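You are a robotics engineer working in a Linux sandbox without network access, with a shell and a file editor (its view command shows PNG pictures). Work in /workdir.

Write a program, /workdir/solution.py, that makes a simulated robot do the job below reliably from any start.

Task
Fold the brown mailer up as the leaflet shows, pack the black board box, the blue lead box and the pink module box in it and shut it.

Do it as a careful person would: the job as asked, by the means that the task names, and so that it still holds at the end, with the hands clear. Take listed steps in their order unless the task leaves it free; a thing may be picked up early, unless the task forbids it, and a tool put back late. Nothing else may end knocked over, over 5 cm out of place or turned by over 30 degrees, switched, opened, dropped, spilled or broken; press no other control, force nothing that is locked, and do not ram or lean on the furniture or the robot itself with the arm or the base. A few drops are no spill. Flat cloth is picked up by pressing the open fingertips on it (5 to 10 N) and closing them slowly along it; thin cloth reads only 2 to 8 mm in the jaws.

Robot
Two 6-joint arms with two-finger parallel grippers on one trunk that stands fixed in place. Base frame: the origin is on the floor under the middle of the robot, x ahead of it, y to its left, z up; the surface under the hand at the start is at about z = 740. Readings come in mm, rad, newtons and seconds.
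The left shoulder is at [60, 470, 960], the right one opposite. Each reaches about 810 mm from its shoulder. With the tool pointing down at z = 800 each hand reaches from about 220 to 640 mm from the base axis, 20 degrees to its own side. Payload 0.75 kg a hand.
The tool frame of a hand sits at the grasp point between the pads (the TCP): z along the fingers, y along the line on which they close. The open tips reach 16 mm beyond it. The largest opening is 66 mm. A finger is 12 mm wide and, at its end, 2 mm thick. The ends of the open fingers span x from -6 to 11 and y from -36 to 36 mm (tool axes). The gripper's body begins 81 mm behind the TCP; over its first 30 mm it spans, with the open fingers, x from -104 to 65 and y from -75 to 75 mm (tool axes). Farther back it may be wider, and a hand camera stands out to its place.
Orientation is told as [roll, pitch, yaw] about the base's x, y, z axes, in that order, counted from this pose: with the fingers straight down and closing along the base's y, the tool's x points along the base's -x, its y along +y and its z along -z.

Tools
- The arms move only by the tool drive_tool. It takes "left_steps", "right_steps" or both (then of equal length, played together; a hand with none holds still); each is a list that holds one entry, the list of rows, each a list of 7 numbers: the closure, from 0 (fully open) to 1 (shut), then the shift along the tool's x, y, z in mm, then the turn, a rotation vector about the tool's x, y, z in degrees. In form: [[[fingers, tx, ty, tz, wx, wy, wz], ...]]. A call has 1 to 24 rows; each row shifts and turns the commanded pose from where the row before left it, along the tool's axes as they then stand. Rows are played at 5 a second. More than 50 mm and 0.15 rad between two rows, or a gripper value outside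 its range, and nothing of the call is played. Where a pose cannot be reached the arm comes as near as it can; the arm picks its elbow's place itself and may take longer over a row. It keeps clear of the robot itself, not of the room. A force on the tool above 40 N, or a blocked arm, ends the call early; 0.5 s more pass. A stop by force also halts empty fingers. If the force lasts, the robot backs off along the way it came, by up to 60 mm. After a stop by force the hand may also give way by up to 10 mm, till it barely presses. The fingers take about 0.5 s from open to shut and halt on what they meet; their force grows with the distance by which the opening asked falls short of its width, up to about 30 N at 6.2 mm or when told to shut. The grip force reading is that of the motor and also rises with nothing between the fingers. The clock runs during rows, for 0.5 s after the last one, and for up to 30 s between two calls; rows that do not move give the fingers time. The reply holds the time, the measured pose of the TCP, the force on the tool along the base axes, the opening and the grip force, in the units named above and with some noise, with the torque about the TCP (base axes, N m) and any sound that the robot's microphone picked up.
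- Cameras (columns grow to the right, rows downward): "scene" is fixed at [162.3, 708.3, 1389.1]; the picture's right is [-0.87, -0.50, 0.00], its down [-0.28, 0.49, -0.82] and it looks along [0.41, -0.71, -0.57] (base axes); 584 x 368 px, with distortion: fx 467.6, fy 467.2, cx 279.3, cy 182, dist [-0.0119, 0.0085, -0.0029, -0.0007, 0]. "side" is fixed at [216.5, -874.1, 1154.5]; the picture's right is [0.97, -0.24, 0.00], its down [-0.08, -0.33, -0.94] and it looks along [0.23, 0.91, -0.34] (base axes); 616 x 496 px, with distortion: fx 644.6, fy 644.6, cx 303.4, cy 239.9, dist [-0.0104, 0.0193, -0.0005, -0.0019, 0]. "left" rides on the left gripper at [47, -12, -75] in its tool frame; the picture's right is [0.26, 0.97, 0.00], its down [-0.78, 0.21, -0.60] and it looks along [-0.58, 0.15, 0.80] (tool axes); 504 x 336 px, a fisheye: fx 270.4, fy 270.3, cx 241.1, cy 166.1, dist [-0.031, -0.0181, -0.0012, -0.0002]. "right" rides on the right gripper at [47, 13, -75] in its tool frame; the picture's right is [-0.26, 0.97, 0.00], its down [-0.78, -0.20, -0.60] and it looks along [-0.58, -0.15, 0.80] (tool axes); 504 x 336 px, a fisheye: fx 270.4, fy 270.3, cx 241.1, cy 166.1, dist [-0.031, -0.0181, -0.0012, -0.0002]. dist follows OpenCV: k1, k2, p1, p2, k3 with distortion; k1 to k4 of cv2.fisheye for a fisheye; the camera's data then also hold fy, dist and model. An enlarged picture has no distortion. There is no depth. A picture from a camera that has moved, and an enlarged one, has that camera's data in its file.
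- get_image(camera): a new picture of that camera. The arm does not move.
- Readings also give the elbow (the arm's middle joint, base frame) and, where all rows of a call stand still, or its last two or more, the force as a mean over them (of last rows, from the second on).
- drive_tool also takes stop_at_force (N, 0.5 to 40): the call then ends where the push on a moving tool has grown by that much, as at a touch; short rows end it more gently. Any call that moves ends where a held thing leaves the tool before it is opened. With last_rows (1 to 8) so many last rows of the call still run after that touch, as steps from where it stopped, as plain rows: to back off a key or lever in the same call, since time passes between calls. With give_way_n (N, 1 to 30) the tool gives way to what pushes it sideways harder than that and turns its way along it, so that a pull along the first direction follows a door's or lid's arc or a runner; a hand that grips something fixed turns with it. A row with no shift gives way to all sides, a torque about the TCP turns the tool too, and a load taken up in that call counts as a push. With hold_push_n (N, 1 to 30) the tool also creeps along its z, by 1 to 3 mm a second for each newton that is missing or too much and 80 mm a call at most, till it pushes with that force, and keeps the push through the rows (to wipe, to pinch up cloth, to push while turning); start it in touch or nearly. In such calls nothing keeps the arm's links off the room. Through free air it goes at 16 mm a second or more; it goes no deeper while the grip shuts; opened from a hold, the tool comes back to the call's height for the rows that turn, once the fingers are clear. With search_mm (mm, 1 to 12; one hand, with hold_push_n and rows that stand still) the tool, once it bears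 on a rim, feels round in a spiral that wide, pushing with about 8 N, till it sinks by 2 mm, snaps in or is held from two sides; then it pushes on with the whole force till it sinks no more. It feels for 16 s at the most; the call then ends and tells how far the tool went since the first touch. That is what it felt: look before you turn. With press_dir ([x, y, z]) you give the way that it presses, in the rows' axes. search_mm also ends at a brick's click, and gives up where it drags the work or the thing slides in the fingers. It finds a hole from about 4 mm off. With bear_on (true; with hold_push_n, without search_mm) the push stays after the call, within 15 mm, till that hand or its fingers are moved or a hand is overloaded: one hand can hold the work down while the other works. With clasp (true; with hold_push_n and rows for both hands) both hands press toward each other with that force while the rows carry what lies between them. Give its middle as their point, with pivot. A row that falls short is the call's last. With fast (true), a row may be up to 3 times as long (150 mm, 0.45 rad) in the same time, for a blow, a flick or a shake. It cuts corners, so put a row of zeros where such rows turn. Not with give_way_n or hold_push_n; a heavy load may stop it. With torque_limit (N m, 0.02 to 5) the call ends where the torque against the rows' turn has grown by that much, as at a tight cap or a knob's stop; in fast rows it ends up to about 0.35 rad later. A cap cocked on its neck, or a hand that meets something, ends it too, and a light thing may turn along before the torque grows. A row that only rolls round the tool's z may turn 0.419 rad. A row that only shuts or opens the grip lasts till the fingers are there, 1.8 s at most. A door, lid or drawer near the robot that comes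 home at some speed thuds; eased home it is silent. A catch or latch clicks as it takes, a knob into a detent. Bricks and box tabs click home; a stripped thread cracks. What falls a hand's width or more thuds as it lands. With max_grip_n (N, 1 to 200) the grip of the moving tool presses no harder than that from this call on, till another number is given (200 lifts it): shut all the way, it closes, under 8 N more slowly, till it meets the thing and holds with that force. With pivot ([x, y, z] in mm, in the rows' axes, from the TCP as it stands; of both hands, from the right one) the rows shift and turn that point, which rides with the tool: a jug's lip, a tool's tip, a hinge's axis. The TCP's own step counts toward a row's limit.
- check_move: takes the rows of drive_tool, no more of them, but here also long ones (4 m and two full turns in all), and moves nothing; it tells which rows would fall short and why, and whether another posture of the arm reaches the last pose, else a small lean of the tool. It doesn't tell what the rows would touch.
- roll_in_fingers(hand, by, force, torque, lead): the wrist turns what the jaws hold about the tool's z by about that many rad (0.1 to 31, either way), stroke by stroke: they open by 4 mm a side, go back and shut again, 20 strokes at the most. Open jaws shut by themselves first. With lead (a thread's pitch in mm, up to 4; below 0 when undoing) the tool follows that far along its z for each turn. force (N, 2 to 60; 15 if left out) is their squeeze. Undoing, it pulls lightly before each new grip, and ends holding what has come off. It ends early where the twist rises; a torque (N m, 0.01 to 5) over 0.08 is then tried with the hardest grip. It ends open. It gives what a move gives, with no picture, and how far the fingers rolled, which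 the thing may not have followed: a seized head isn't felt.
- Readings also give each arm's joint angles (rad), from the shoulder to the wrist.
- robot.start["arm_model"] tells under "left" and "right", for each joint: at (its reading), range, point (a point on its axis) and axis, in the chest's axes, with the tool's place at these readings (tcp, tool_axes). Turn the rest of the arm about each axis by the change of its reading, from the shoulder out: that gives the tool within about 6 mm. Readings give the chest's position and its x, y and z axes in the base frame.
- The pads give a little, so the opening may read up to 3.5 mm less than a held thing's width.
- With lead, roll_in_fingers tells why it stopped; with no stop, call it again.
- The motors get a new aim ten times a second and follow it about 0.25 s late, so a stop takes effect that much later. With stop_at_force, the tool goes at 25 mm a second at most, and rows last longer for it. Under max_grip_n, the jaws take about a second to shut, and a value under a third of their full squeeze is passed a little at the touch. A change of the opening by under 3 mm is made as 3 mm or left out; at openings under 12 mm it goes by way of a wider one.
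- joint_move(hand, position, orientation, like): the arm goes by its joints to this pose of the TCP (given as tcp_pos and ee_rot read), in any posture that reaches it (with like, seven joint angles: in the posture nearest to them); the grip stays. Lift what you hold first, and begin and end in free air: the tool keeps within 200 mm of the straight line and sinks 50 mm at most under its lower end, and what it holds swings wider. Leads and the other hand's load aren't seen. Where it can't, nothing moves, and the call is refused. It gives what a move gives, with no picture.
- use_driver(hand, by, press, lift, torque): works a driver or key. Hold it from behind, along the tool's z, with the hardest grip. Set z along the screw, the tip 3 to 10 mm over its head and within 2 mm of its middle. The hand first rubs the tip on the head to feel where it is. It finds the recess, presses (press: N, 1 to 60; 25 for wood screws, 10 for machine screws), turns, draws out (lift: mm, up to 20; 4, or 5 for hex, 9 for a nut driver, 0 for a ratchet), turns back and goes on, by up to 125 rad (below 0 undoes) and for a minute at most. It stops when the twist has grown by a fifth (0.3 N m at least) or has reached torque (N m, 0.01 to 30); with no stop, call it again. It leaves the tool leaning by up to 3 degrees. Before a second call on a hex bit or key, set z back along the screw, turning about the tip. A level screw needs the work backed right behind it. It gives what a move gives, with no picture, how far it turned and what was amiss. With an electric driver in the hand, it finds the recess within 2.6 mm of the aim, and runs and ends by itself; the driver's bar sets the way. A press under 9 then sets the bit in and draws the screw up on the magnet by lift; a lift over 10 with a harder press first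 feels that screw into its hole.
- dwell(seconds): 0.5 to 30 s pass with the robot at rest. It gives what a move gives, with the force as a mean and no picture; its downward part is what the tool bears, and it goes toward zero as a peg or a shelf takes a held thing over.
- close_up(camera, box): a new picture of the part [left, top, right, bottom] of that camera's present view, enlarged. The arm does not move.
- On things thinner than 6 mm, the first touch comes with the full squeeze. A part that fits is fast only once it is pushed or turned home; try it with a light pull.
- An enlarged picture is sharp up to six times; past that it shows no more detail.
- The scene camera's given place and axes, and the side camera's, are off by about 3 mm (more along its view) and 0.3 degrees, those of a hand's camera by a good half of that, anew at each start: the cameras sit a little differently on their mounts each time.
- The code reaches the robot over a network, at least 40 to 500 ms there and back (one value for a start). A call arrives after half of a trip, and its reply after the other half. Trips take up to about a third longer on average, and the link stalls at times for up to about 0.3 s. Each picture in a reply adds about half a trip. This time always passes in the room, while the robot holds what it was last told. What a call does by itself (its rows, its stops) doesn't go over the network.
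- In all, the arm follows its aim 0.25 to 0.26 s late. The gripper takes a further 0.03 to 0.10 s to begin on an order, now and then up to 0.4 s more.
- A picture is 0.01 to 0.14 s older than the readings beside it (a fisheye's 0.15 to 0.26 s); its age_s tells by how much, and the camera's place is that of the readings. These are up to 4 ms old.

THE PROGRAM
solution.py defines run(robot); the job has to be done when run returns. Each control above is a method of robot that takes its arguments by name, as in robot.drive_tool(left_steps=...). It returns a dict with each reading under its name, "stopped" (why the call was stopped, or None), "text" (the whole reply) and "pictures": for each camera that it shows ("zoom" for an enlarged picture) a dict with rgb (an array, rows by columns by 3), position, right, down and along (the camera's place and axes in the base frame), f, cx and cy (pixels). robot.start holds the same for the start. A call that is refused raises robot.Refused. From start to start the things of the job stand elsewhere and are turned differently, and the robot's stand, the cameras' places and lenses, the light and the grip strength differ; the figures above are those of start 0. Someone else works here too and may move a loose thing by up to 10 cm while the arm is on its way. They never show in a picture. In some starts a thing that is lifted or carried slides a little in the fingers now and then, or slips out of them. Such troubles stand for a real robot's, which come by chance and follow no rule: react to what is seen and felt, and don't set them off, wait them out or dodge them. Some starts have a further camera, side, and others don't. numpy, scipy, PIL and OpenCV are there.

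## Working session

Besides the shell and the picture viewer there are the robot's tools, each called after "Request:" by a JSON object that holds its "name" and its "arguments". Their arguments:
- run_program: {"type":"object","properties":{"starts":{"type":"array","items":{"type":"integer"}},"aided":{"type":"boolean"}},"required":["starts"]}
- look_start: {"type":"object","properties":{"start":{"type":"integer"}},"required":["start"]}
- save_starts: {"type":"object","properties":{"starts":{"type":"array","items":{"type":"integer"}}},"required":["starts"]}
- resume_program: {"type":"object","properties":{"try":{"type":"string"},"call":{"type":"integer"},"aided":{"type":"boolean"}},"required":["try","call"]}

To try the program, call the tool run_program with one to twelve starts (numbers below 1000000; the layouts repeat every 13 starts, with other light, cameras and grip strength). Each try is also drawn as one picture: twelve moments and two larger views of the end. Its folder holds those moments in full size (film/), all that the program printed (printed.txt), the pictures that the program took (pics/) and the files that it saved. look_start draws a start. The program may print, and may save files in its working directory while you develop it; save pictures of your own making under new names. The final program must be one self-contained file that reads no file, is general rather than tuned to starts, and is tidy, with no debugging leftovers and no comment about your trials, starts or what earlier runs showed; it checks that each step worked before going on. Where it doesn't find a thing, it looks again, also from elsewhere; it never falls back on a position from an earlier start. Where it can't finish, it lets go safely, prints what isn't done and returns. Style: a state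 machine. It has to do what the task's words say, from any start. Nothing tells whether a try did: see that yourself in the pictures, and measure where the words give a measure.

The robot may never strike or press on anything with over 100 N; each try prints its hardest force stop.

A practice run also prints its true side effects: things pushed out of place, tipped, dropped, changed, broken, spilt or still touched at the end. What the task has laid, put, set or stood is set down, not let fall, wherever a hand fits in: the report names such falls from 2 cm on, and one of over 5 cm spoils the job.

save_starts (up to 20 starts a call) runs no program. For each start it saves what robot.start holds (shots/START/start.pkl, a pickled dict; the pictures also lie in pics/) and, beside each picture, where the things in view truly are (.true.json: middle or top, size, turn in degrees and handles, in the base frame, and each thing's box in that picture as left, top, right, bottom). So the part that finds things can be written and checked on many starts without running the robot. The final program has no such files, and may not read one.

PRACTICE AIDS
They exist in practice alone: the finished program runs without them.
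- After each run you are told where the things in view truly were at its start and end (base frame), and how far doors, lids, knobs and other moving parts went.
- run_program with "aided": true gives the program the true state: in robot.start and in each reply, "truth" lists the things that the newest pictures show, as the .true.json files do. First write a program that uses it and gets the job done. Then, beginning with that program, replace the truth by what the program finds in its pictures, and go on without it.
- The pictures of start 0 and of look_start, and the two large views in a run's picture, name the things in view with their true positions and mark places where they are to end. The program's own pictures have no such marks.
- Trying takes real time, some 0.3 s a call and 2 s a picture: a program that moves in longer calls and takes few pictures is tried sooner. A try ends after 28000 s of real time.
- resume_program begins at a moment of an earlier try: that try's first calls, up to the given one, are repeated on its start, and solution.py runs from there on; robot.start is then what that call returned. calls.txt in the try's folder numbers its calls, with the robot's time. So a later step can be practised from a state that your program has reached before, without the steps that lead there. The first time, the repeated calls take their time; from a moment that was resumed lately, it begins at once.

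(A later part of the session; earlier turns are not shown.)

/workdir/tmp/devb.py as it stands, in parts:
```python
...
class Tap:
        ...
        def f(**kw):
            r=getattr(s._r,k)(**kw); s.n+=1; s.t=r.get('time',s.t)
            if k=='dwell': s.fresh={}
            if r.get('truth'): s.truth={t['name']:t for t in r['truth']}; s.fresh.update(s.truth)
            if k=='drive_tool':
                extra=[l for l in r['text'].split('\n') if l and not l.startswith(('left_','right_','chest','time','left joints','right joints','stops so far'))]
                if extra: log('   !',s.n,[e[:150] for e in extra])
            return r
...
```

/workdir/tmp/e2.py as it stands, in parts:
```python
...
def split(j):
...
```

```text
truly, parts that move: brown mailer left outer wall turns from 90 (shut) to 0 (open) degrees: -0 at the start, -4.4 to 90.5 on the way, 89.6 at the end; brown mailer left wall top turns from 90 (shut) to 0 (open) degrees: 0 at the start, -0.7 to 99 on the way, 94 at the end; brown mailer left inner wall turns from 90 (shut) to 0 (open) degrees: 0 at the start, -0.1 to 106.6 on the way, 85.3 at the end; brown mailer left front ear turns from 90 (shut) to 0 (open) degrees: -0 at the start, -74.2 to 155.7 on the way, 89.7 at the end; brown mailer left back ear turns from 90 (shut) to 0 (open) degrees: 0 at the start, -66.6 to 148.2 on the way, 89.5 at the end; brown mailer front wall turns from 90 (shut) to 0 (open) degrees: 0 at the start, -0.3 to 161.2 on the way, 89.4 at the end; brown mailer back wall turns from 90 (shut) to 0 (open) degrees: -0 at the start, -0.1 to 158.5 on the way, 91.3 at the end; brown mailer left lid wing turns from 90 (shut) to 0 (open) degrees: 0 at the start, 0 to 158.4 on the way, 94.7 at the end
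The mailer is folded, packed and shut.

start 170: the program ran to its end; ended at 1890 s after 874 calls; force stops 0; side effects: none; picture: runs/130_start170/film.png
truly, at the start (base frame, mm): brown mailer middle [353.0, -75.0, 741.0], turned -102.0 degrees; black board box middle [588.0, -415.0, 749.0], turned -79.0 degrees; brown mailer inside top [357.0, -76.0, 743.0], turned -102.0 degrees; blue lead box middle [612.0, 225.0, 750.0], turned 164.0 degrees; pink module box middle [500.0, -315.0, 757.0], turned -111.0 degrees; brown mailer left outer wall middle [381.0, 54.0, 741.0], turned to -0.0 degrees (shut 90.0, open 0.0); brown mailer left wall top middle [387.0, 86.0, 741.0], turned to 0.0 degrees (shut 90.0, open 0.0); brown mailer left front ear middle [297.0, 64.0, 741.0], turned to -0.0 degrees (shut 90.0, open 0.0); brown mailer left inner wall middle [394.0, 117.0, 741.0], turned to 0.0 degrees (shut 90.0, open 0.0); brown mailer left back ear middle [461.0, 29.0, 741.0], turned to 0.0 degrees (shut 90.0, open 0.0); brown mailer front wall middle [269.0, -57.0, 741.0], turned to 0.0 degrees (shut 90.0, open 0.0); brown mailer right wall top middle [318.0, -236.0, 741.0], turned to 0.0 degrees (shut 90.0, open 0.0); brown mailer right inner wall middle [312.0, -267.0, 741.0], turned to 0.0 degrees (shut 90.0, open 0.0); brown mailer right outer wall middle [325.0, -205.0, 741.0], turned to -0.0 degrees (shut 90.0, open 0.0); brown mailer right back ear middle [409.0, -215.0, 741.0], turned to 0.0 degrees (shut 90.0, open 0.0); brown mailer back wall middle [437.0, -93.0, 741.0], turned to -0.0 degrees (shut 90.0, open 0.0)
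truly, at the end (base frame, mm): brown mailer middle [409.0, -22.0, 741.0], turned -88.0 degrees; black board box middle [419.0, -75.0, 752.0], turned 5.0 degrees; brown mailer inside top [413.0, -22.0, 743.0], turned -88.0 degrees; blue lead box middle [412.0, 36.0, 753.0], turned -179.0 degrees; pink module box middle [417.0, -19.0, 760.0], turned -178.0 degrees; brown mailer left wall top middle [405.0, 78.0, 799.0], turned to 93.9 degrees (shut 90.0, open 0.0); brown mailer right wall top middle [412.0, -122.0, 799.0], turned to 92.5 degrees (shut 90.0, open 0.0); brown mailer left front ear middle [373.0, 76.0, 769.0], turned to 89.7 degrees (shut 90.0, open 0.0); brown mailer right front ear middle [380.0, -124.0, 769.0], turned to 89.5 degrees (shut 90.0, open 0.0); brown mailer left lid wing middle [406.0, 68.0, 776.0], turned to 94.2 degrees (shut 90.0, open 0.0); brown mailer right lid wing middle [412.0, -113.0, 776.0], turned to 93.4 degrees (shut 90.0, open 0.0); brown mailer left outer wall middle [405.0, 81.0, 771.0], turned to 89.5 degrees (shut 90.0, open 0.0); brown mailer left inner wall middle [405.0, 74.0, 771.0], turned to 85.4 degrees (shut 90.0, open 0.0); brown mailer right outer wall middle [412.0, -126.0, 771.0], turned to 89.5 degrees (shut 90.0, open 0.0); brown mailer right inner wall middle [412.0, -119.0, 771.0], turned to 86.8 degrees (shut 90.0, open 0.0); brown mailer lid middle [409.0, -22.0, 797.0], turned to 91.5 degrees (shut 90.0, open 0.0)
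truly, parts that move: brown mailer left outer wall turns from 90 (shut) to 0 (open) degrees: -0 at the start, -2 to 90.5 on the way, 89.5 at the end; brown mailer left wall top turns from 90 (shut) to 0 (open) degrees: 0 at the start, -0.6 to 99.2 on the way, 93.9 at the end; brown mailer left front ear turns from 90 (shut) to 0 (open) degrees: -0 at the start, -67.6 to 156.2 on the way, 89.7 at the end; brown mailer left inner wall turns from 90 (shut) to 0 (open) degrees: 0 at the start, -0.2 to 109.3 on the way, 85.4 at the end; brown mailer left back ear turns from 90 (shut) to 0 (open) degrees: 0 at the start, -71.9 to 152.1 on the way, 89.5 at the end; brown mailer front wall turns from 90 (shut) to 0 (open) degrees: 0 at the start, -0.3 to 159.2 on the way, 89.4 at the end; brown mailer right wall top turns from 90 (shut) to 0 (open) degrees: 0 at the start, -0.3 to 98.9 on the way, 92.5 at the end; brown mailer right inner wall turns from 90 (shut) to 0 (open) degrees: 0 at the start, -0.2 to 109 on the way, 86.8 at the end
The mailer is folded, packed and shut.

start 171: the program ran to its end; ended at 1841 s after 925 calls; force stops 0; side effects: none; picture: runs/130_start171/film.png
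truly, at the start (base frame, mm): brown mailer middle [335.0, -128.0, 741.0], turned -59.0 degrees; black board box middle [342.0, -472.0, 749.0], turned 70.0 degrees; brown mailer inside top [339.0, -126.0, 743.0], turned -59.0 degrees; blue lead box middle [451.0, 279.0, 750.0], turned -8.0 degrees; pink module box middle [538.0, -342.0, 757.0], turned -135.0 degrees; brown mailer left wall top middle [252.0, 14.0, 741.0], turned to 0.0 degrees (shut 90.0, open 0.0); brown mailer left outer wall middle [268.0, -14.0, 741.0], turned to -0.0 degrees (shut 90.0, open 0.0); brown mailer left inner wall middle [235.0, 41.0, 741.0], turned to 0.0 degrees (shut 90.0, open 0.0); brown mailer left back ear middle [344.0, 22.0, 741.0], turned to 0.0 degrees (shut 90.0, open 0.0); brown mailer right front ear middle [326.0, -279.0, 741.0], turned to -0.0 degrees (shut 90.0, open 0.0); brown mailer left front ear middle [200.0, -64.0, 741.0], turned to -0.0 degrees (shut 90.0, open 0.0); brown mailer right wall top middle [419.0, -270.0, 741.0], turned to 0.0 degrees (shut 90.0, open 0.0); brown mailer right inner wall middle [435.0, -298.0, 741.0], turned to 0.0 degrees (shut 90.0, open 0.0); brown mailer left lid wing middle [425.0, 56.0, 741.0], turned to 0.0 degrees (shut 90.0, open 0.0); brown mailer right outer wall middle [403.0, -242.0, 741.0], turned to -0.0 degrees (shut 90.0, open 0.0); brown mailer back wall middle [409.0, -85.0, 741.0], turned to -0.0 degrees (shut 90.0, open 0.0)
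truly, at the end (base frame, mm): brown mailer middle [412.0, -20.0, 741.0], turned -87.0 degrees; black board box middle [412.0, -73.0, 752.0], turned 4.0 degrees; brown mailer left wall top middle [407.0, 80.0, 799.0], turned to 93.8 degrees (shut 90.0, open 0.0); brown mailer right wall top middle [416.0, -120.0, 799.0], turned to 92.4 degrees (shut 90.0, open 0.0); brown mailer left lid wing middle [408.0, 71.0, 776.0], turned to 92.8 degrees (shut 90.0, open 0.0); brown mailer left outer wall middle [407.0, 83.0, 771.0], turned to 89.5 degrees (shut 90.0, open 0.0); brown mailer left inner wall middle [407.0, 76.0, 771.0], turned to 85.4 degrees (shut 90.0, open 0.0); brown mailer right lid wing middle [416.0, -111.0, 776.0], turned to 91.7 degrees (shut 90.0, open 0.0); brown mailer right outer wall middle [416.0, -124.0, 771.0], turned to 89.5 degrees (shut 90.0, open 0.0); brown mailer right inner wall middle [416.0, -116.0, 771.0], turned to 86.9 degrees (shut 90.0, open 0.0); brown mailer lid middle [412.0, -20.0, 797.0], turned to 91.5 degrees (shut 90.0, open 0.0); brown mailer front wall middle [355.0, -23.0, 770.0], turned to 89.4 degrees (shut 90.0, open 0.0); brown mailer tuck flap middle [358.0, -23.0, 769.0], turned to 88.0 degrees (shut 90.0, open 0.0); brown mailer right back ear middle [447.0, -119.0, 769.0], turned to 89.5 degrees (shut 90.0, open 0.0); brown mailer back wall middle [467.0, -18.0, 771.0], turned to 90.9 degrees (shut 90.0, open 0.0); mailer leaflet middle [739.0, 123.0, 873.0], turned -91.0 degrees
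truly, parts that move: brown mailer left wall top turns from 90 (shut) to 0 (open) degrees: 0 at the start, -0.8 to 98.6 on the way, 93.8 at the end; brown mailer left outer wall turns from 90 (shut) to 0 (open) degrees: -0 at the start, -1.3 to 90.6 on the way, 89.5 at the end; brown mailer left inner wall turns from 90 (shut) to 0 (open) degrees: 0 at the start, 0 to 109.9 on the way, 85.4 at the end; brown mailer left back ear turns from 90 (shut) to 0 (open) degrees: 0 at the start, -73.9 to 148.8 on the way, 89.5 at the end; brown mailer right front ear turns from 90 (shut) to 0 (open) degrees: -0 at the start, -73.7 to 151.2 on the way, 89.5 at the end; brown mailer left front ear turns from 90 (shut) to 0 (open) degrees: -0 at the start, -73.7 to 156.5 on the way, 89.5 at the end; brown mailer right wall top turns from 90 (shut) to 0 (open) degrees: 0 at the start, -0.2 to 98.7 on the way, 92.4 at the end; brown mailer right inner wall turns from 90 (shut) to 0 (open) degrees: 0 at the start, -0.1 to 109.9 on the way, 86.9 at the end
trouble: the arm was stopped: stopped in row 5 (right hand): the held thing left the tool; the commanded pose is now the measured one
The mailer is folded, packed and shut.

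start 172: the program ran to its end; ended at 1965 s after 875 calls; force stops 0; side effects: none; picture: runs/130_start172/film.png
truly, at the start (base frame, mm): brown mailer middle [319.0, -11.0, 741.0], turned -89.0 degrees; black board box middle [348.0, -380.0, 749.0], turned 141.0 degrees; brown mailer inside top [323.0, -11.0, 743.0], turned -89.0 degrees; blue lead box middle [452.0, 225.0, 750.0], turned -5.0 degrees; pink module box middle [465.0, -290.0, 757.0], turned -82.0 degrees; brown mailer left front ear middle [234.0, 113.0, 741.0], turned to -0.0 degrees (shut 90.0, open 0.0); brown mailer left outer wall middle [318.0, 122.0, 741.0], turned to -0.0 degrees (shut 90.0, open 0.0); brown mailer left wall top middle [318.0, 154.0, 741.0], turned to 0.0 degrees (shut 90.0, open 0.0); brown mailer right inner wall middle [321.0, -208.0, 741.0], turned to 0.0 degrees (shut 90.0, open 0.0); brown mailer front wall middle [234.0, -12.0, 741.0], turned to 0.0 degrees (shut 90.0, open 0.0); brown mailer left inner wall middle [317.0, 186.0, 741.0], turned to 0.0 degrees (shut 90.0, open 0.0); brown mailer right wall top middle [321.0, -176.0, 741.0], turned to 0.0 degrees (shut 90.0, open 0.0); brown mailer left back ear middle [402.0, 115.0, 741.0], turned to 0.0 degrees (shut 90.0, open 0.0); brown mailer right outer wall middle [320.0, -143.0, 741.0], turned to -0.0 degrees (shut 90.0, open 0.0); brown mailer right back ear middle [404.0, -135.0, 741.0], turned to 0.0 degrees (shut 90.0, open 0.0); brown mailer back wall middle [405.0, -10.0, 741.0], turned to -0.0 degrees (shut 90.0, open 0.0)
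truly, at the end (base frame, mm): brown mailer middle [422.0, -15.0, 741.0], turned -88.0 degrees; black board box middle [427.0, -70.0, 752.0], turned -176.0 degrees; brown mailer inside top [426.0, -15.0, 743.0], turned -88.0 degrees; blue lead box middle [429.0, 37.0, 753.0], turned -2.0 degrees; pink module box middle [426.0, -14.0, 760.0], turned -178.0 degrees; brown mailer left wall top middle [418.0, 85.0, 799.0], turned to 93.7 degrees (shut 90.0, open 0.0); brown mailer right wall top middle [426.0, -115.0, 799.0], turned to 92.4 degrees (shut 90.0, open 0.0); brown mailer left front ear middle [386.0, 84.0, 769.0], turned to 89.7 degrees (shut 90.0, open 0.0); brown mailer right front ear middle [395.0, -116.0, 769.0], turned to 89.5 degrees (shut 90.0, open 0.0); brown mailer left lid wing middle [419.0, 75.0, 776.0], turned to 94.4 degrees (shut 90.0, open 0.0); brown mailer right lid wing middle [427.0, -106.0, 776.0], turned to 92.8 degrees (shut 90.0, open 0.0); brown mailer left outer wall middle [418.0, 88.0, 771.0], turned to 89.5 degrees (shut 90.0, open 0.0); brown mailer left inner wall middle [418.0, 81.0, 771.0], turned to 85.6 degrees (shut 90.0, open 0.0); brown mailer right outer wall middle [427.0, -119.0, 771.0], turned to 89.5 degrees (shut 90.0, open 0.0); brown mailer right inner wall middle [426.0, -111.0, 771.0], turned to 86.9 degrees (shut 90.0, open 0.0); brown mailer lid middle [423.0, -15.0, 797.0], turned to 91.5 degrees (shut 90.0, open 0.0)
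truly, parts that move: brown mailer left front ear turns from 90 (shut) to 0 (open) degrees: -0 at the start, -72 to 157.2 on the way, 89.7 at the end; brown mailer left outer wall turns from 90 (shut) to 0 (open) degrees: -0 at the start, -0.4 to 90.5 on the way, 89.5 at the end; brown mailer left wall top turns from 90 (shut) to 0 (open) degrees: 0 at the start, -0.7 to 99.1 on the way, 93.7 at the end; brown mailer right inner wall turns from 90 (shut) to 0 (open) degrees: 0 at the start, -0.1 to 106.4 on the way, 86.9 at the end; brown mailer front wall turns from 90 (shut) to 0 (open) degrees: 0 at the start, 0 to 160.5 on the way, 89.4 at the end; brown mailer left inner wall turns from 90 (shut) to 0 (open) degrees: 0 at the start, -0.1 to 105.2 on the way, 85.6 at the end; brown mailer right wall top turns from 90 (shut) to 0 (open) degrees: 0 at the start, -1.5 to 98.7 on the way, 92.4 at the end; brown mailer left back ear turns from 90 (shut) to 0 (open) degrees: 0 at the start, -69.4 to 150.1 on the way, 89.5 at the end
The mailer is folded, packed and shut.

start 173: the program ran to its end; ended at 2172 s after 912 calls; force stops 0; side effects: none; picture: runs/130_start173/film.png
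truly, at the start (base frame, mm): brown mailer middle [398.0, -119.0, 741.0], turned -111.0 degrees; black board box middle [574.0, -363.0, 749.0], turned -156.0 degrees; brown mailer inside top [401.0, -120.0, 743.0], turned -111.0 degrees; blue lead box middle [557.0, 314.0, 750.0], turned -136.0 degrees; pink module box middle [446.0, -351.0, 757.0], turned 108.0 degrees; brown mailer left front ear middle [363.0, 28.0, 741.0], turned to -0.0 degrees (shut 90.0, open 0.0); brown mailer left outer wall middle [445.0, 5.0, 741.0], turned to -0.0 degrees (shut 90.0, open 0.0); brown mailer left wall top middle [456.0, 35.0, 741.0], turned to 0.0 degrees (shut 90.0, open 0.0); brown mailer left inner wall middle [467.0, 65.0, 741.0], turned to 0.0 degrees (shut 90.0, open 0.0); brown mailer front wall middle [318.0, -89.0, 741.0], turned to 0.0 degrees (shut 90.0, open 0.0); brown mailer left back ear middle [521.0, -32.0, 741.0], turned to 0.0 degrees (shut 90.0, open 0.0); brown mailer back wall middle [478.0, -149.0, 741.0], turned to -0.0 degrees (shut 90.0, open 0.0); brown mailer right inner wall middle [328.0, -303.0, 741.0], turned to 0.0 degrees (shut 90.0, open 0.0); brown mailer right back ear middle [432.0, -265.0, 741.0], turned to 0.0 degrees (shut 90.0, open 0.0); brown mailer right wall top middle [339.0, -273.0, 741.0], turned to 0.0 degrees (shut 90.0, open 0.0); brown mailer right lid wing middle [517.0, -285.0, 741.0], turned to 0.0 degrees (shut 90.0, open 0.0)
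truly, at the end (base frame, mm): brown mailer middle [406.0, -23.0, 741.0], turned -88.0 degrees; black board box middle [414.0, -73.0, 752.0], turned 4.0 degrees; brown mailer inside top [410.0, -23.0, 743.0], turned -88.0 degrees; blue lead box middle [404.0, 36.0, 753.0], turned -179.0 degrees; pink module box middle [407.0, -20.0, 760.0], turned -178.0 degrees; brown mailer left wall top middle [402.0, 77.0, 799.0], turned to 93.8 degrees (shut 90.0, open 0.0); brown mailer right wall top middle [409.0, -123.0, 799.0], turned to 92.3 degrees (shut 90.0, open 0.0); brown mailer left front ear middle [370.0, 76.0, 769.0], turned to 89.7 degrees (shut 90.0, open 0.0); brown mailer right front ear middle [377.0, -124.0, 769.0], turned to 89.5 degrees (shut 90.0, open 0.0); brown mailer left lid wing middle [403.0, 68.0, 776.0], turned to 91.9 degrees (shut 90.0, open 0.0); brown mailer right lid wing middle [409.0, -115.0, 776.0], turned to 88.9 degrees (shut 90.0, open 0.0); brown mailer left outer wall middle [402.0, 81.0, 771.0], turned to 89.5 degrees (shut 90.0, open 0.0); brown mailer left inner wall middle [402.0, 74.0, 771.0], turned to 85.5 degrees (shut 90.0, open 0.0); brown mailer right outer wall middle [409.0, -126.0, 771.0], turned to 89.5 degrees (shut 90.0, open 0.0); brown mailer right inner wall middle [409.0, -119.0, 771.0], turned to 87.0 degrees (shut 90.0, open 0.0); brown mailer lid middle [406.0, -23.0, 797.0], turned to 91.5 degrees (shut 90.0, open 0.0)
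truly, parts that move: brown mailer left front ear turns from 90 (shut) to 0 (open) degrees: -0 at the start, -71.4 to 156.3 on the way, 89.7 at the end; brown mailer left outer wall turns from 90 (shut) to 0 (open) degrees: -0 at the start, -1.7 to 90.5 on the way, 89.5 at the end; brown mailer left wall top turns from 90 (shut) to 0 (open) degrees: 0 at the start, -0.7 to 99 on the way, 93.8 at the end; brown mailer left inner wall turns from 90 (shut) to 0 (open) degrees: 0 at the start, 0 to 104.1 on the way, 85.5 at the end; brown mailer front wall turns from 90 (shut) to 0 (open) degrees: 0 at the start, -0.2 to 160.3 on the way, 89.4 at the end; brown mailer left back ear turns from 90 (shut) to 0 (open) degrees: 0 at the start, -73.8 to 150.2 on the way, 89.5 at the end; brown mailer back wall turns from 90 (shut) to 0 (open) degrees: -0 at the start, -0.1 to 160.8 on the way, 91.3 at the end; brown mailer right inner wall turns from 90 (shut) to 0 (open) degrees: 0 at the start, -0.1 to 106.7 on the way, 87 at the end
The mailer is folded, packed and shut.

start 174: the program ran to its end; ended at 1744 s after 818 calls; force stops 0; side effects: none; picture: runs/130_start174/film.png
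truly, at the start (base frame, mm): brown mailer middle [322.0, 14.0, 741.0], turned -84.0 degrees; black board box middle [491.0, -435.0, 749.0], turned 21.0 degrees; brown mailer inside top [326.0, 15.0, 743.0], turned -84.0 degrees; blue lead box middle [567.0, 263.0, 750.0], turned -77.0 degrees; pink module box middle [413.0, -306.0, 757.0], turned 126.0 degrees; brown mailer front wall middle [237.0, 6.0, 741.0], turned to 0.0 degrees (shut 90.0, open 0.0); brown mailer left front ear middle [225.0, 130.0, 741.0], turned to -0.0 degrees (shut 90.0, open 0.0); brown mailer right wall top middle [339.0, -150.0, 741.0], turned to 0.0 degrees (shut 90.0, open 0.0); brown mailer left outer wall middle [308.0, 146.0, 741.0], turned to -0.0 degrees (shut 90.0, open 0.0); brown mailer right inner wall middle [342.0, -181.0, 741.0], turned to 0.0 degrees (shut 90.0, open 0.0); brown mailer right outer wall middle [335.0, -118.0, 741.0], turned to -0.0 degrees (shut 90.0, open 0.0); brown mailer back wall middle [407.0, 23.0, 741.0], turned to -0.0 degrees (shut 90.0, open 0.0); brown mailer right front ear middle [251.0, -118.0, 741.0], turned to -0.0 degrees (shut 90.0, open 0.0); brown mailer left wall top middle [305.0, 178.0, 741.0], turned to 0.0 degrees (shut 90.0, open 0.0); brown mailer left back ear middle [393.0, 147.0, 741.0], turned to 0.0 degrees (shut 90.0, open 0.0); brown mailer right back ear middle [418.0, -101.0, 741.0], turned to 0.0 degrees (shut 90.0, open 0.0)
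truly, at the end (base frame, mm): brown mailer middle [404.0, -28.0, 741.0], turned -86.0 degrees; black board box middle [415.0, -84.0, 752.0], turned 9.0 degrees; brown mailer inside top [408.0, -27.0, 743.0], turned -86.0 degrees; blue lead box middle [404.0, 29.0, 753.0], turned 180.0 degrees; pink module box middle [410.0, -23.0, 760.0], turned -176.0 degrees; brown mailer left wall top middle [397.0, 72.0, 799.0], turned to 93.9 degrees (shut 90.0, open 0.0); brown mailer right wall top middle [410.0, -128.0, 799.0], turned to 92.5 degrees (shut 90.0, open 0.0); brown mailer left front ear middle [366.0, 70.0, 769.0], turned to 89.8 degrees (shut 90.0, open 0.0); brown mailer right front ear middle [378.0, -129.0, 769.0], turned to 89.5 degrees (shut 90.0, open 0.0); brown mailer left lid wing middle [399.0, 64.0, 776.0], turned to 91.2 degrees (shut 90.0, open 0.0); brown mailer left outer wall middle [397.0, 76.0, 771.0], turned to 89.6 degrees (shut 90.0, open 0.0); brown mailer left inner wall middle [398.0, 69.0, 771.0], turned to 85.4 degrees (shut 90.0, open 0.0); brown mailer right lid wing middle [410.0, -119.0, 776.0], turned to 91.8 degrees (shut 90.0, open 0.0); brown mailer right outer wall middle [410.0, -131.0, 771.0], turned to 89.5 degrees (shut 90.0, open 0.0); brown mailer right inner wall middle [410.0, -124.0, 771.0], turned to 86.8 degrees (shut 90.0, open 0.0); brown mailer lid middle [404.0, -27.0, 797.0], turned to 91.5 degrees (shut 90.0, open 0.0)
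truly, parts that move: brown mailer front wall turns from 90 (shut) to 0 (open) degrees: 0 at the start, 0 to 159.4 on the way, 89.4 at the end; brown mailer left front ear turns from 90 (shut) to 0 (open) degrees: -0 at the start, -68.3 to 157.6 on the way, 89.8 at the end; brown mailer right wall top turns from 90 (shut) to 0 (open) degrees: 0 at the start, -0.2 to 99.1 on the way, 92.5 at the end; brown mailer left outer wall turns from 90 (shut) to 0 (open) degrees: -0 at the start, -2 to 90.6 on the way, 89.6 at the end; brown mailer right inner wall turns from 90 (shut) to 0 (open) degrees: 0 at the start, -0.2 to 108.7 on the way, 86.8 at the end; brown mailer right outer wall turns from 90 (shut) to 0 (open) degrees: -0 at the start, -0.1 to 90.5 on the way, 89.5 at the end; brown mailer back wall turns from 90 (shut) to 0 (open) degrees: -0 at the start, -0.1 to 159.3 on the way, 91.3 at the end; brown mailer right front ear turns from 90 (shut) to 0 (open) degrees: -0 at the start, -68.3 to 153.6 on the way, 89.5 at the end
The mailer is folded, packed and shut.

start 175: the program ran to its end; ended at 1847 s after 912 calls; force stops 0; side effects: none; picture: runs/130_start175/film.png
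truly, at the start (base frame, mm): brown mailer middle [334.0, -59.0, 741.0], turned -94.0 degrees; black board box middle [514.0, -387.0, 749.0], turned -41.0 degrees; brown mailer inside top [338.0, -59.0, 743.0], turned -94.0 degrees; blue lead box middle [586.0, 242.0, 750.0], turned 13.0 degrees; pink module box middle [663.0, -162.0, 757.0], turned -165.0 degrees; brown mailer left outer wall middle [343.0, 73.0, 741.0], turned to -0.0 degrees (shut 90.0, open 0.0); brown mailer left wall top middle [345.0, 105.0, 741.0], turned to 0.0 degrees (shut 90.0, open 0.0); brown mailer left back ear middle [426.0, 60.0, 741.0], turned to 0.0 degrees (shut 90.0, open 0.0); brown mailer left inner wall middle [347.0, 137.0, 741.0], turned to 0.0 degrees (shut 90.0, open 0.0); brown mailer left front ear middle [258.0, 71.0, 741.0], turned to -0.0 degrees (shut 90.0, open 0.0); brown mailer back wall middle [420.0, -65.0, 741.0], turned to -0.0 degrees (shut 90.0, open 0.0); brown mailer front wall middle [249.0, -53.0, 741.0], turned to 0.0 degrees (shut 90.0, open 0.0); brown mailer left lid wing middle [512.0, 43.0, 741.0], turned to 0.0 degrees (shut 90.0, open 0.0); brown mailer lid middle [503.0, -70.0, 741.0], turned to -0.0 degrees (shut 90.0, open 0.0); brown mailer right wall top middle [323.0, -224.0, 741.0], turned to 0.0 degrees (shut 90.0, open 0.0); brown mailer right inner wall middle [321.0, -255.0, 741.0], turned to 0.0 degrees (shut 90.0, open 0.0)
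truly, at the end (base frame, mm): brown mailer middle [416.0, -40.0, 741.0], turned -86.0 degrees; black board box middle [426.0, -90.0, 752.0], turned 5.0 degrees; brown mailer inside top [420.0, -40.0, 743.0], turned -86.0 degrees; blue lead box middle [415.0, 18.0, 753.0], turned 4.0 degrees; pink module box middle [419.0, -38.0, 760.0], turned -175.0 degrees; brown mailer left wall top middle [408.0, 59.0, 799.0], turned to 93.9 degrees (shut 90.0, open 0.0); brown mailer right wall top middle [423.0, -140.0, 799.0], turned to 92.4 degrees (shut 90.0, open 0.0); brown mailer left front ear middle [377.0, 57.0, 769.0], turned to 89.7 degrees (shut 90.0, open 0.0); brown mailer right front ear middle [391.0, -143.0, 769.0], turned to 89.5 degrees (shut 90.0, open 0.0); brown mailer left lid wing middle [410.0, 50.0, 776.0], turned to 94.4 degrees (shut 90.0, open 0.0); brown mailer left outer wall middle [408.0, 63.0, 771.0], turned to 89.6 degrees (shut 90.0, open 0.0); brown mailer left inner wall middle [409.0, 56.0, 771.0], turned to 85.4 degrees (shut 90.0, open 0.0); brown mailer right lid wing middle [423.0, -130.0, 776.0], turned to 96.2 degrees (shut 90.0, open 0.0); brown mailer right outer wall middle [423.0, -144.0, 771.0], turned to 89.5 degrees (shut 90.0, open 0.0); brown mailer right inner wall middle [423.0, -137.0, 771.0], turned to 86.9 degrees (shut 90.0, open 0.0); brown mailer lid middle [416.0, -40.0, 797.0], turned to 91.5 degrees (shut 90.0, open 0.0)
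truly, parts that move: brown mailer left outer wall turns from 90 (shut) to 0 (open) degrees: -0 at the start, -0.3 to 90.5 on the way, 89.6 at the end; brown mailer left wall top turns from 90 (shut) to 0 (open) degrees: 0 at the start, -0.8 to 99.1 on the way, 93.9 at the end; brown mailer left back ear turns from 90 (shut) to 0 (open) degrees: 0 at the start, -71.9 to 153 on the way, 89.5 at the end; brown mailer left inner wall turns from 90 (shut) to 0 (open) degrees: 0 at the start, 0 to 102.7 on the way, 85.4 at the end; brown mailer left front ear turns from 90 (shut) to 0 (open) degrees: -0 at the start, -70.7 to 155.9 on the way, 89.7 at the end; brown mailer back wall turns from 90 (shut) to 0 (open) degrees: -0 at the start, -0.1 to 160.2 on the way, 91.3 at the end; brown mailer front wall turns from 90 (shut) to 0 (open) degrees: 0 at the start, 0 to 160.1 on the way, 89.4 at the end; brown mailer left lid wing turns from 90 (shut) to 0 (open) degrees: 0 at the start, 0 to 158 on the way, 94.4 at the end
The mailer is folded, packed and shut.

start 176: the program ran to its end; ended at 1810 s after 884 calls; force stops 0; side effects: none; picture: runs/130_start176/film.png
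truly, at the start (base frame, mm): brown mailer middle [344.0, -89.0, 741.0], turned -66.0 degrees; black board box middle [668.0, -170.0, 749.0], turned -155.0 degrees; brown mailer inside top [347.0, -87.0, 743.0], turned -66.0 degrees; blue lead box middle [407.0, 272.0, 750.0], turned -6.0 degrees; pink module box middle [327.0, -406.0, 757.0], turned 159.0 degrees; brown mailer left back ear middle [370.0, 60.0, 741.0], turned to 0.0 degrees (shut 90.0, open 0.0); brown mailer left outer wall middle [290.0, 32.0, 741.0], turned to -0.0 degrees (shut 90.0, open 0.0); brown mailer left wall top middle [276.0, 62.0, 741.0], turned to 0.0 degrees (shut 90.0, open 0.0); brown mailer left inner wall middle [263.0, 91.0, 741.0], turned to 0.0 degrees (shut 90.0, open 0.0); brown mailer back wall middle [422.0, -54.0, 741.0], turned to -0.0 degrees (shut 90.0, open 0.0); brown mailer left lid wing middle [453.0, 84.0, 741.0], turned to 0.0 degrees (shut 90.0, open 0.0); brown mailer left front ear middle [216.0, -9.0, 741.0], turned to -0.0 degrees (shut 90.0, open 0.0); brown mailer right inner wall middle [424.0, -268.0, 741.0], turned to 0.0 degrees (shut 90.0, open 0.0); brown mailer right wall top middle [411.0, -239.0, 741.0], turned to 0.0 degrees (shut 90.0, open 0.0); brown mailer lid middle [498.0, -20.0, 741.0], turned to -0.0 degrees (shut 90.0, open 0.0); brown mailer front wall middle [266.0, -124.0, 741.0], turned to 0.0 degrees (shut 90.0, open 0.0)
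truly, at the end (base frame, mm): brown mailer middle [401.0, -23.0, 741.0], turned -86.0 degrees; black board box middle [410.0, -74.0, 752.0], turned 7.0 degrees; brown mailer inside top [405.0, -23.0, 743.0], turned -86.0 degrees; blue lead box middle [402.0, 30.0, 753.0], turned 1.0 degrees; pink module box middle [406.0, -18.0, 760.0], turned 4.0 degrees; brown mailer left wall top middle [395.0, 77.0, 800.0], turned to 86.2 degrees (shut 90.0, open 0.0); brown mailer right wall top middle [408.0, -123.0, 799.0], turned to 92.6 degrees (shut 90.0, open 0.0); brown mailer left front ear middle [363.0, 75.0, 769.0], turned to 89.5 degrees (shut 90.0, open 0.0); brown mailer right front ear middle [376.0, -125.0, 769.0], turned to 89.5 degrees (shut 90.0, open 0.0); brown mailer left lid wing middle [396.0, 68.0, 776.0], turned to 91.8 degrees (shut 90.0, open 0.0); brown mailer left outer wall middle [395.0, 80.0, 771.0], turned to 89.5 degrees (shut 90.0, open 0.0); brown mailer left inner wall middle [395.0, 73.0, 771.0], turned to 93.1 degrees (shut 90.0, open 0.0); brown mailer right lid wing middle [408.0, -114.0, 776.0], turned to 91.9 degrees (shut 90.0, open 0.0); brown mailer right outer wall middle [408.0, -126.0, 771.0], turned to 89.5 degrees (shut 90.0, open 0.0); brown mailer right inner wall middle [408.0, -119.0, 771.0], turned to 86.7 degrees (shut 90.0, open 0.0); brown mailer lid middle [402.0, -23.0, 797.0], turned to 91.5 degrees (shut 90.0, open 0.0)
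truly, parts that move: brown mailer left back ear turns from 90 (shut) to 0 (open) degrees: 0 at the start, -70.9 to 149.5 on the way, 89.5 at the end; brown mailer left outer wall turns from 90 (shut) to 0 (open) degrees: -0 at the start, -0.3 to 90.3 on the way, 89.5 at the end; brown mailer left wall top turns from 90 (shut) to 0 (open) degrees: 0 at the start, -0.7 to 96.2 on the way, 86.2 at the end; brown mailer left inner wall turns from 90 (shut) to 0 (open) degrees: 0 at the start, -0.2 to 110.2 on the way, 93.1 at the end; brown mailer back wall turns from 90 (shut) to 0 (open) degrees: -0 at the start, -0.1 to 159.9 on the way, 91.3 at the end; brown mailer left lid wing turns from 90 (shut) to 0 (open) degrees: 0 at the start, 0 to 153.8 on the way, 91.8 at the end; brown mailer left front ear turns from 90 (shut) to 0 (open) degrees: -0 at the start, -67.1 to 154.8 on the way, 89.5 at the end; brown mailer right inner wall turns from 90 (shut) to 0 (open) degrees: 0 at the start, 0 to 105.3 on the way, 86.7 at the end
The mailer is folded, packed and shut.

start 177: the program ran to its end; ended at 1821 s after 902 calls; force stops 0; side effects: none; picture: runs/130_start177/film.png
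truly, at the start (base frame, mm): brown mailer middle [357.0, -28.0, 741.0], turned -60.0 degrees; black board box middle [362.0, -307.0, 749.0], turned -28.0 degrees; brown mailer inside top [360.0, -26.0, 743.0], turned -60.0 degrees; blue lead box middle [461.0, 249.0, 750.0], turned -11.0 degrees; pink module box middle [526.0, -339.0, 757.0], turned 49.0 degrees; brown mailer right front ear middle [347.0, -178.0, 741.0], turned to -0.0 degrees (shut 90.0, open 0.0); brown mailer right wall top middle [440.0, -170.0, 741.0], turned to 0.0 degrees (shut 90.0, open 0.0); brown mailer right outer wall middle [424.0, -143.0, 741.0], turned to -0.0 degrees (shut 90.0, open 0.0); brown mailer right inner wall middle [456.0, -198.0, 741.0], turned to 0.0 degrees (shut 90.0, open 0.0); brown mailer left back ear middle [366.0, 122.0, 741.0], turned to 0.0 degrees (shut 90.0, open 0.0); brown mailer left outer wall middle [290.0, 86.0, 741.0], turned to -0.0 degrees (shut 90.0, open 0.0); brown mailer left wall top middle [273.0, 114.0, 741.0], turned to 0.0 degrees (shut 90.0, open 0.0); brown mailer left inner wall middle [257.0, 141.0, 741.0], turned to 0.0 degrees (shut 90.0, open 0.0); brown mailer front wall middle [283.0, -71.0, 741.0], turned to 0.0 degrees (shut 90.0, open 0.0); brown mailer left lid wing middle [447.0, 156.0, 741.0], turned to 0.0 degrees (shut 90.0, open 0.0); brown mailer back wall middle [431.0, 15.0, 741.0], turned to -0.0 degrees (shut 90.0, open 0.0)
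truly, at the end (base frame, mm): brown mailer middle [414.0, -25.0, 741.0], turned -88.0 degrees; black board box middle [421.0, -80.0, 752.0], turned 3.0 degrees; brown mailer inside top [418.0, -25.0, 743.0], turned -88.0 degrees; blue lead box middle [422.0, 33.0, 753.0], turned -1.0 degrees; pink module box middle [417.0, -22.0, 760.0], turned -175.0 degrees; brown mailer left wall top middle [411.0, 76.0, 800.0], turned to 87.0 degrees (shut 90.0, open 0.0); brown mailer right wall top middle [417.0, -125.0, 799.0], turned to 92.4 degrees (shut 90.0, open 0.0); brown mailer left front ear middle [379.0, 75.0, 769.0], turned to 89.5 degrees (shut 90.0, open 0.0); brown mailer right front ear middle [385.0, -126.0, 769.0], turned to 89.5 degrees (shut 90.0, open 0.0); brown mailer left lid wing middle [412.0, 66.0, 776.0], turned to 92.7 degrees (shut 90.0, open 0.0); brown mailer left outer wall middle [411.0, 79.0, 771.0], turned to 89.5 degrees (shut 90.0, open 0.0); brown mailer left inner wall middle [411.0, 72.0, 771.0], turned to 92.3 degrees (shut 90.0, open 0.0); brown mailer right lid wing middle [417.0, -116.0, 776.0], turned to 90.6 degrees (shut 90.0, open 0.0); brown mailer right outer wall middle [417.0, -128.0, 771.0], turned to 89.5 degrees (shut 90.0, open 0.0); brown mailer right inner wall middle [417.0, -121.0, 771.0], turned to 86.9 degrees (shut 90.0, open 0.0); brown mailer lid middle [415.0, -25.0, 797.0], turned to 91.5 degrees (shut 90.0, open 0.0)
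truly, parts that move: brown mailer right front ear turns from 90 (shut) to 0 (open) degrees: -0 at the start, -69 to 150.2 on the way, 89.5 at the end; brown mailer right wall top turns from 90 (shut) to 0 (open) degrees: 0 at the start, -0.2 to 99 on the way, 92.4 at the end; brown mailer right outer wall turns from 90 (shut) to 0 (open) degrees: -0 at the start, -0.1 to 90.5 on the way, 89.5 at the end; brown mailer right inner wall turns from 90 (shut) to 0 (open) degrees: 0 at the start, 0 to 108.6 on the way, 86.9 at the end; brown mailer left back ear turns from 90 (shut) to 0 (open) degrees: 0 at the start, -72.1 to 153.6 on the way, 89.5 at the end; brown mailer left outer wall turns from 90 (shut) to 0 (open) degrees: -0 at the start, -0.5 to 90.5 on the way, 89.5 at the end; brown mailer left wall top turns from 90 (shut) to 0 (open) degrees: 0 at the start, -0.6 to 99.2 on the way, 87 at the end; brown mailer left inner wall turns from 90 (shut) to 0 (open) degrees: 0 at the start, -0.1 to 105.9 on the way, 92.3 at the end
The mailer is folded, packed and shut.

start 178: the program ran to its end; ended at 1728 s after 872 calls; force stops 0; side effects: none; picture: runs/130_start178/film.png
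truly, at the start (base frame, mm): brown mailer middle [344.0, -70.0, 741.0], turned -77.0 degrees; black board box middle [659.0, -226.0, 749.0], turned -8.0 degrees; brown mailer inside top [348.0, -69.0, 743.0], turned -77.0 degrees; blue lead box middle [543.0, 303.0, 750.0], turned -94.0 degrees; pink module box middle [414.0, -323.0, 757.0], turned 179.0 degrees; brown mailer right wall top middle [380.0, -231.0, 741.0], turned to 0.0 degrees (shut 90.0, open 0.0); brown mailer right outer wall middle [373.0, -199.0, 741.0], turned to -0.0 degrees (shut 90.0, open 0.0); brown mailer right inner wall middle [387.0, -262.0, 741.0], turned to 0.0 degrees (shut 90.0, open 0.0); brown mailer right back ear middle [453.0, -173.0, 741.0], turned to 0.0 degrees (shut 90.0, open 0.0); brown mailer right front ear middle [289.0, -210.0, 741.0], turned to -0.0 degrees (shut 90.0, open 0.0); brown mailer left outer wall middle [315.0, 60.0, 741.0], turned to -0.0 degrees (shut 90.0, open 0.0); brown mailer left wall top middle [308.0, 91.0, 741.0], turned to 0.0 degrees (shut 90.0, open 0.0); brown mailer left back ear middle [399.0, 71.0, 741.0], turned to 0.0 degrees (shut 90.0, open 0.0); brown mailer left inner wall middle [301.0, 122.0, 741.0], turned to 0.0 degrees (shut 90.0, open 0.0); brown mailer right lid wing middle [535.0, -143.0, 741.0], turned to 0.0 degrees (shut 90.0, open 0.0); brown mailer left front ear middle [235.0, 34.0, 741.0], turned to -0.0 degrees (shut 90.0, open 0.0)
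truly, at the end (base frame, mm): brown mailer middle [406.0, -20.0, 741.0], turned -89.0 degrees; black board box middle [412.0, -77.0, 752.0], turned 6.0 degrees; brown mailer inside top [410.0, -20.0, 743.0], turned -89.0 degrees; blue lead box middle [412.0, 33.0, 753.0], turned 176.0 degrees; pink module box middle [411.0, -20.0, 760.0], turned -178.0 degrees; brown mailer right wall top middle [407.0, -120.0, 799.0], turned to 92.5 degrees (shut 90.0, open 0.0); brown mailer left wall top middle [404.0, 80.0, 799.0], turned to 93.9 degrees (shut 90.0, open 0.0); brown mailer right front ear middle [375.0, -121.0, 769.0], turned to 89.5 degrees (shut 90.0, open 0.0); brown mailer left front ear middle [372.0, 79.0, 769.0], turned to 89.7 degrees (shut 90.0, open 0.0); brown mailer right lid wing middle [408.0, -111.0, 776.0], turned to 92.3 degrees (shut 90.0, open 0.0); brown mailer left lid wing middle [405.0, 71.0, 776.0], turned to 93.2 degrees (shut 90.0, open 0.0); brown mailer right outer wall middle [407.0, -124.0, 771.0], turned to 89.5 degrees (shut 90.0, open 0.0); brown mailer left outer wall middle [404.0, 83.0, 771.0], turned to 89.5 degrees (shut 90.0, open 0.0); brown mailer right inner wall middle [407.0, -116.0, 771.0], turned to 86.7 degrees (shut 90.0, open 0.0); brown mailer left inner wall middle [404.0, 76.0, 771.0], turned to 85.3 degrees (shut 90.0, open 0.0); brown mailer lid middle [406.0, -20.0, 797.0], turned to 91.5 degrees (shut 90.0, open 0.0)
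truly, parts that move: brown mailer right wall top turns from 90 (shut) to 0 (open) degrees: 0 at the start, -0.2 to 98.5 on the way, 92.5 at the end; brown mailer right outer wall turns from 90 (shut) to 0 (open) degrees: -0 at the start, -0.1 to 90.6 on the way, 89.5 at the end; brown mailer right inner wall turns from 90 (shut) to 0 (open) degrees: 0 at the start, -0.1 to 110 on the way, 86.7 at the end; brown mailer right back ear turns from 90 (shut) to 0 (open) degrees: 0 at the start, -71 to 151.9 on the way, 89.5 at the end; brown mailer right front ear turns from 90 (shut) to 0 (open) degrees: -0 at the start, -54.9 to 151.3 on the way, 89.5 at the end; brown mailer left outer wall turns from 90 (shut) to 0 (open) degrees: -0 at the start, -0.8 to 90.5 on the way, 89.5 at the end; brown mailer left wall top turns from 90 (shut) to 0 (open) degrees: 0 at the start, -0.8 to 99 on the way, 93.9 at the end; brown mailer left back ear turns from 90 (shut) to 0 (open) degrees: 0 at the start, -71 to 150.3 on the way, 89.5 at the end
The mailer is folded, packed and shut.
```

```bash
cd /workdir; cmp solution.py tmp/final_v13.py && cmp solution.py runs/130_start178/solution.py && echo same; cat dev/lastlook.py; python3 dev/lastlook.py runs/130_start1{67,68,69,70,71,72,73,74,75,76,77,78}; cp tmp/m.png tmp/m1.png; python3 - <<'E'
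import glob,cv2,numpy as np
ims=[]
for s in range(167,179):
    fs=sorted(glob.glob(f'/workdir/runs/130_start{s}/pics/*_right.png'),key=lambda f:int(f.split('/')[-1].split('_')[0]))
    i=cv2.resize(cv2.imread(fs[-1]),(400,267),interpolation=cv2.INTER_AREA); cv2.putText(i,str(s),(4,16),0,0.6,(0,255,255),2); ims.append(i)
cv2.imwrite('/workdir/tmp/m2.png',np.vstack([np.hstack(ims[a:a+4]) for a in (0,4,8)]))
E
grep -n "#" solution.py | grep -i "start \|run \|trial\|try\|debug" | head; grep -n "open(\|pickle\|truth\|say(\|see(\|log(\|note(" solution.py | head
```

```text
same
import sys,glob,cv2,numpy as np,os
# the hand pictures of the last look with the lid open, and the last look of all
rows=[]
for d in sys.argv[1:]:
    f=sorted(glob.glob(d+'/pics/*_right.png'),key=lambda p:int(os.path.basename(p).split('_')[0]))
    l=sorted(glob.glob(d+'/pics/*_left.png'),key=lambda p:int(os.path.basename(p).split('_')[0]))
    ims=[cv2.resize(cv2.imread(p),(378,252)) for p in (f[-4],f[-3],f[-1],l[-1])]
    cv2.putText(ims[0],d.split('start')[-1],(5,25),0,0.9,(0,255,255),2)
    rows.append(np.hstack(ims))
cv2.imwrite('/workdir/tmp/m.png',np.vstack(rows))
26:# ---------------------------------------------------------------- geometry
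534:    shade = np.log(colours.sum(-1) + 0.2)
```

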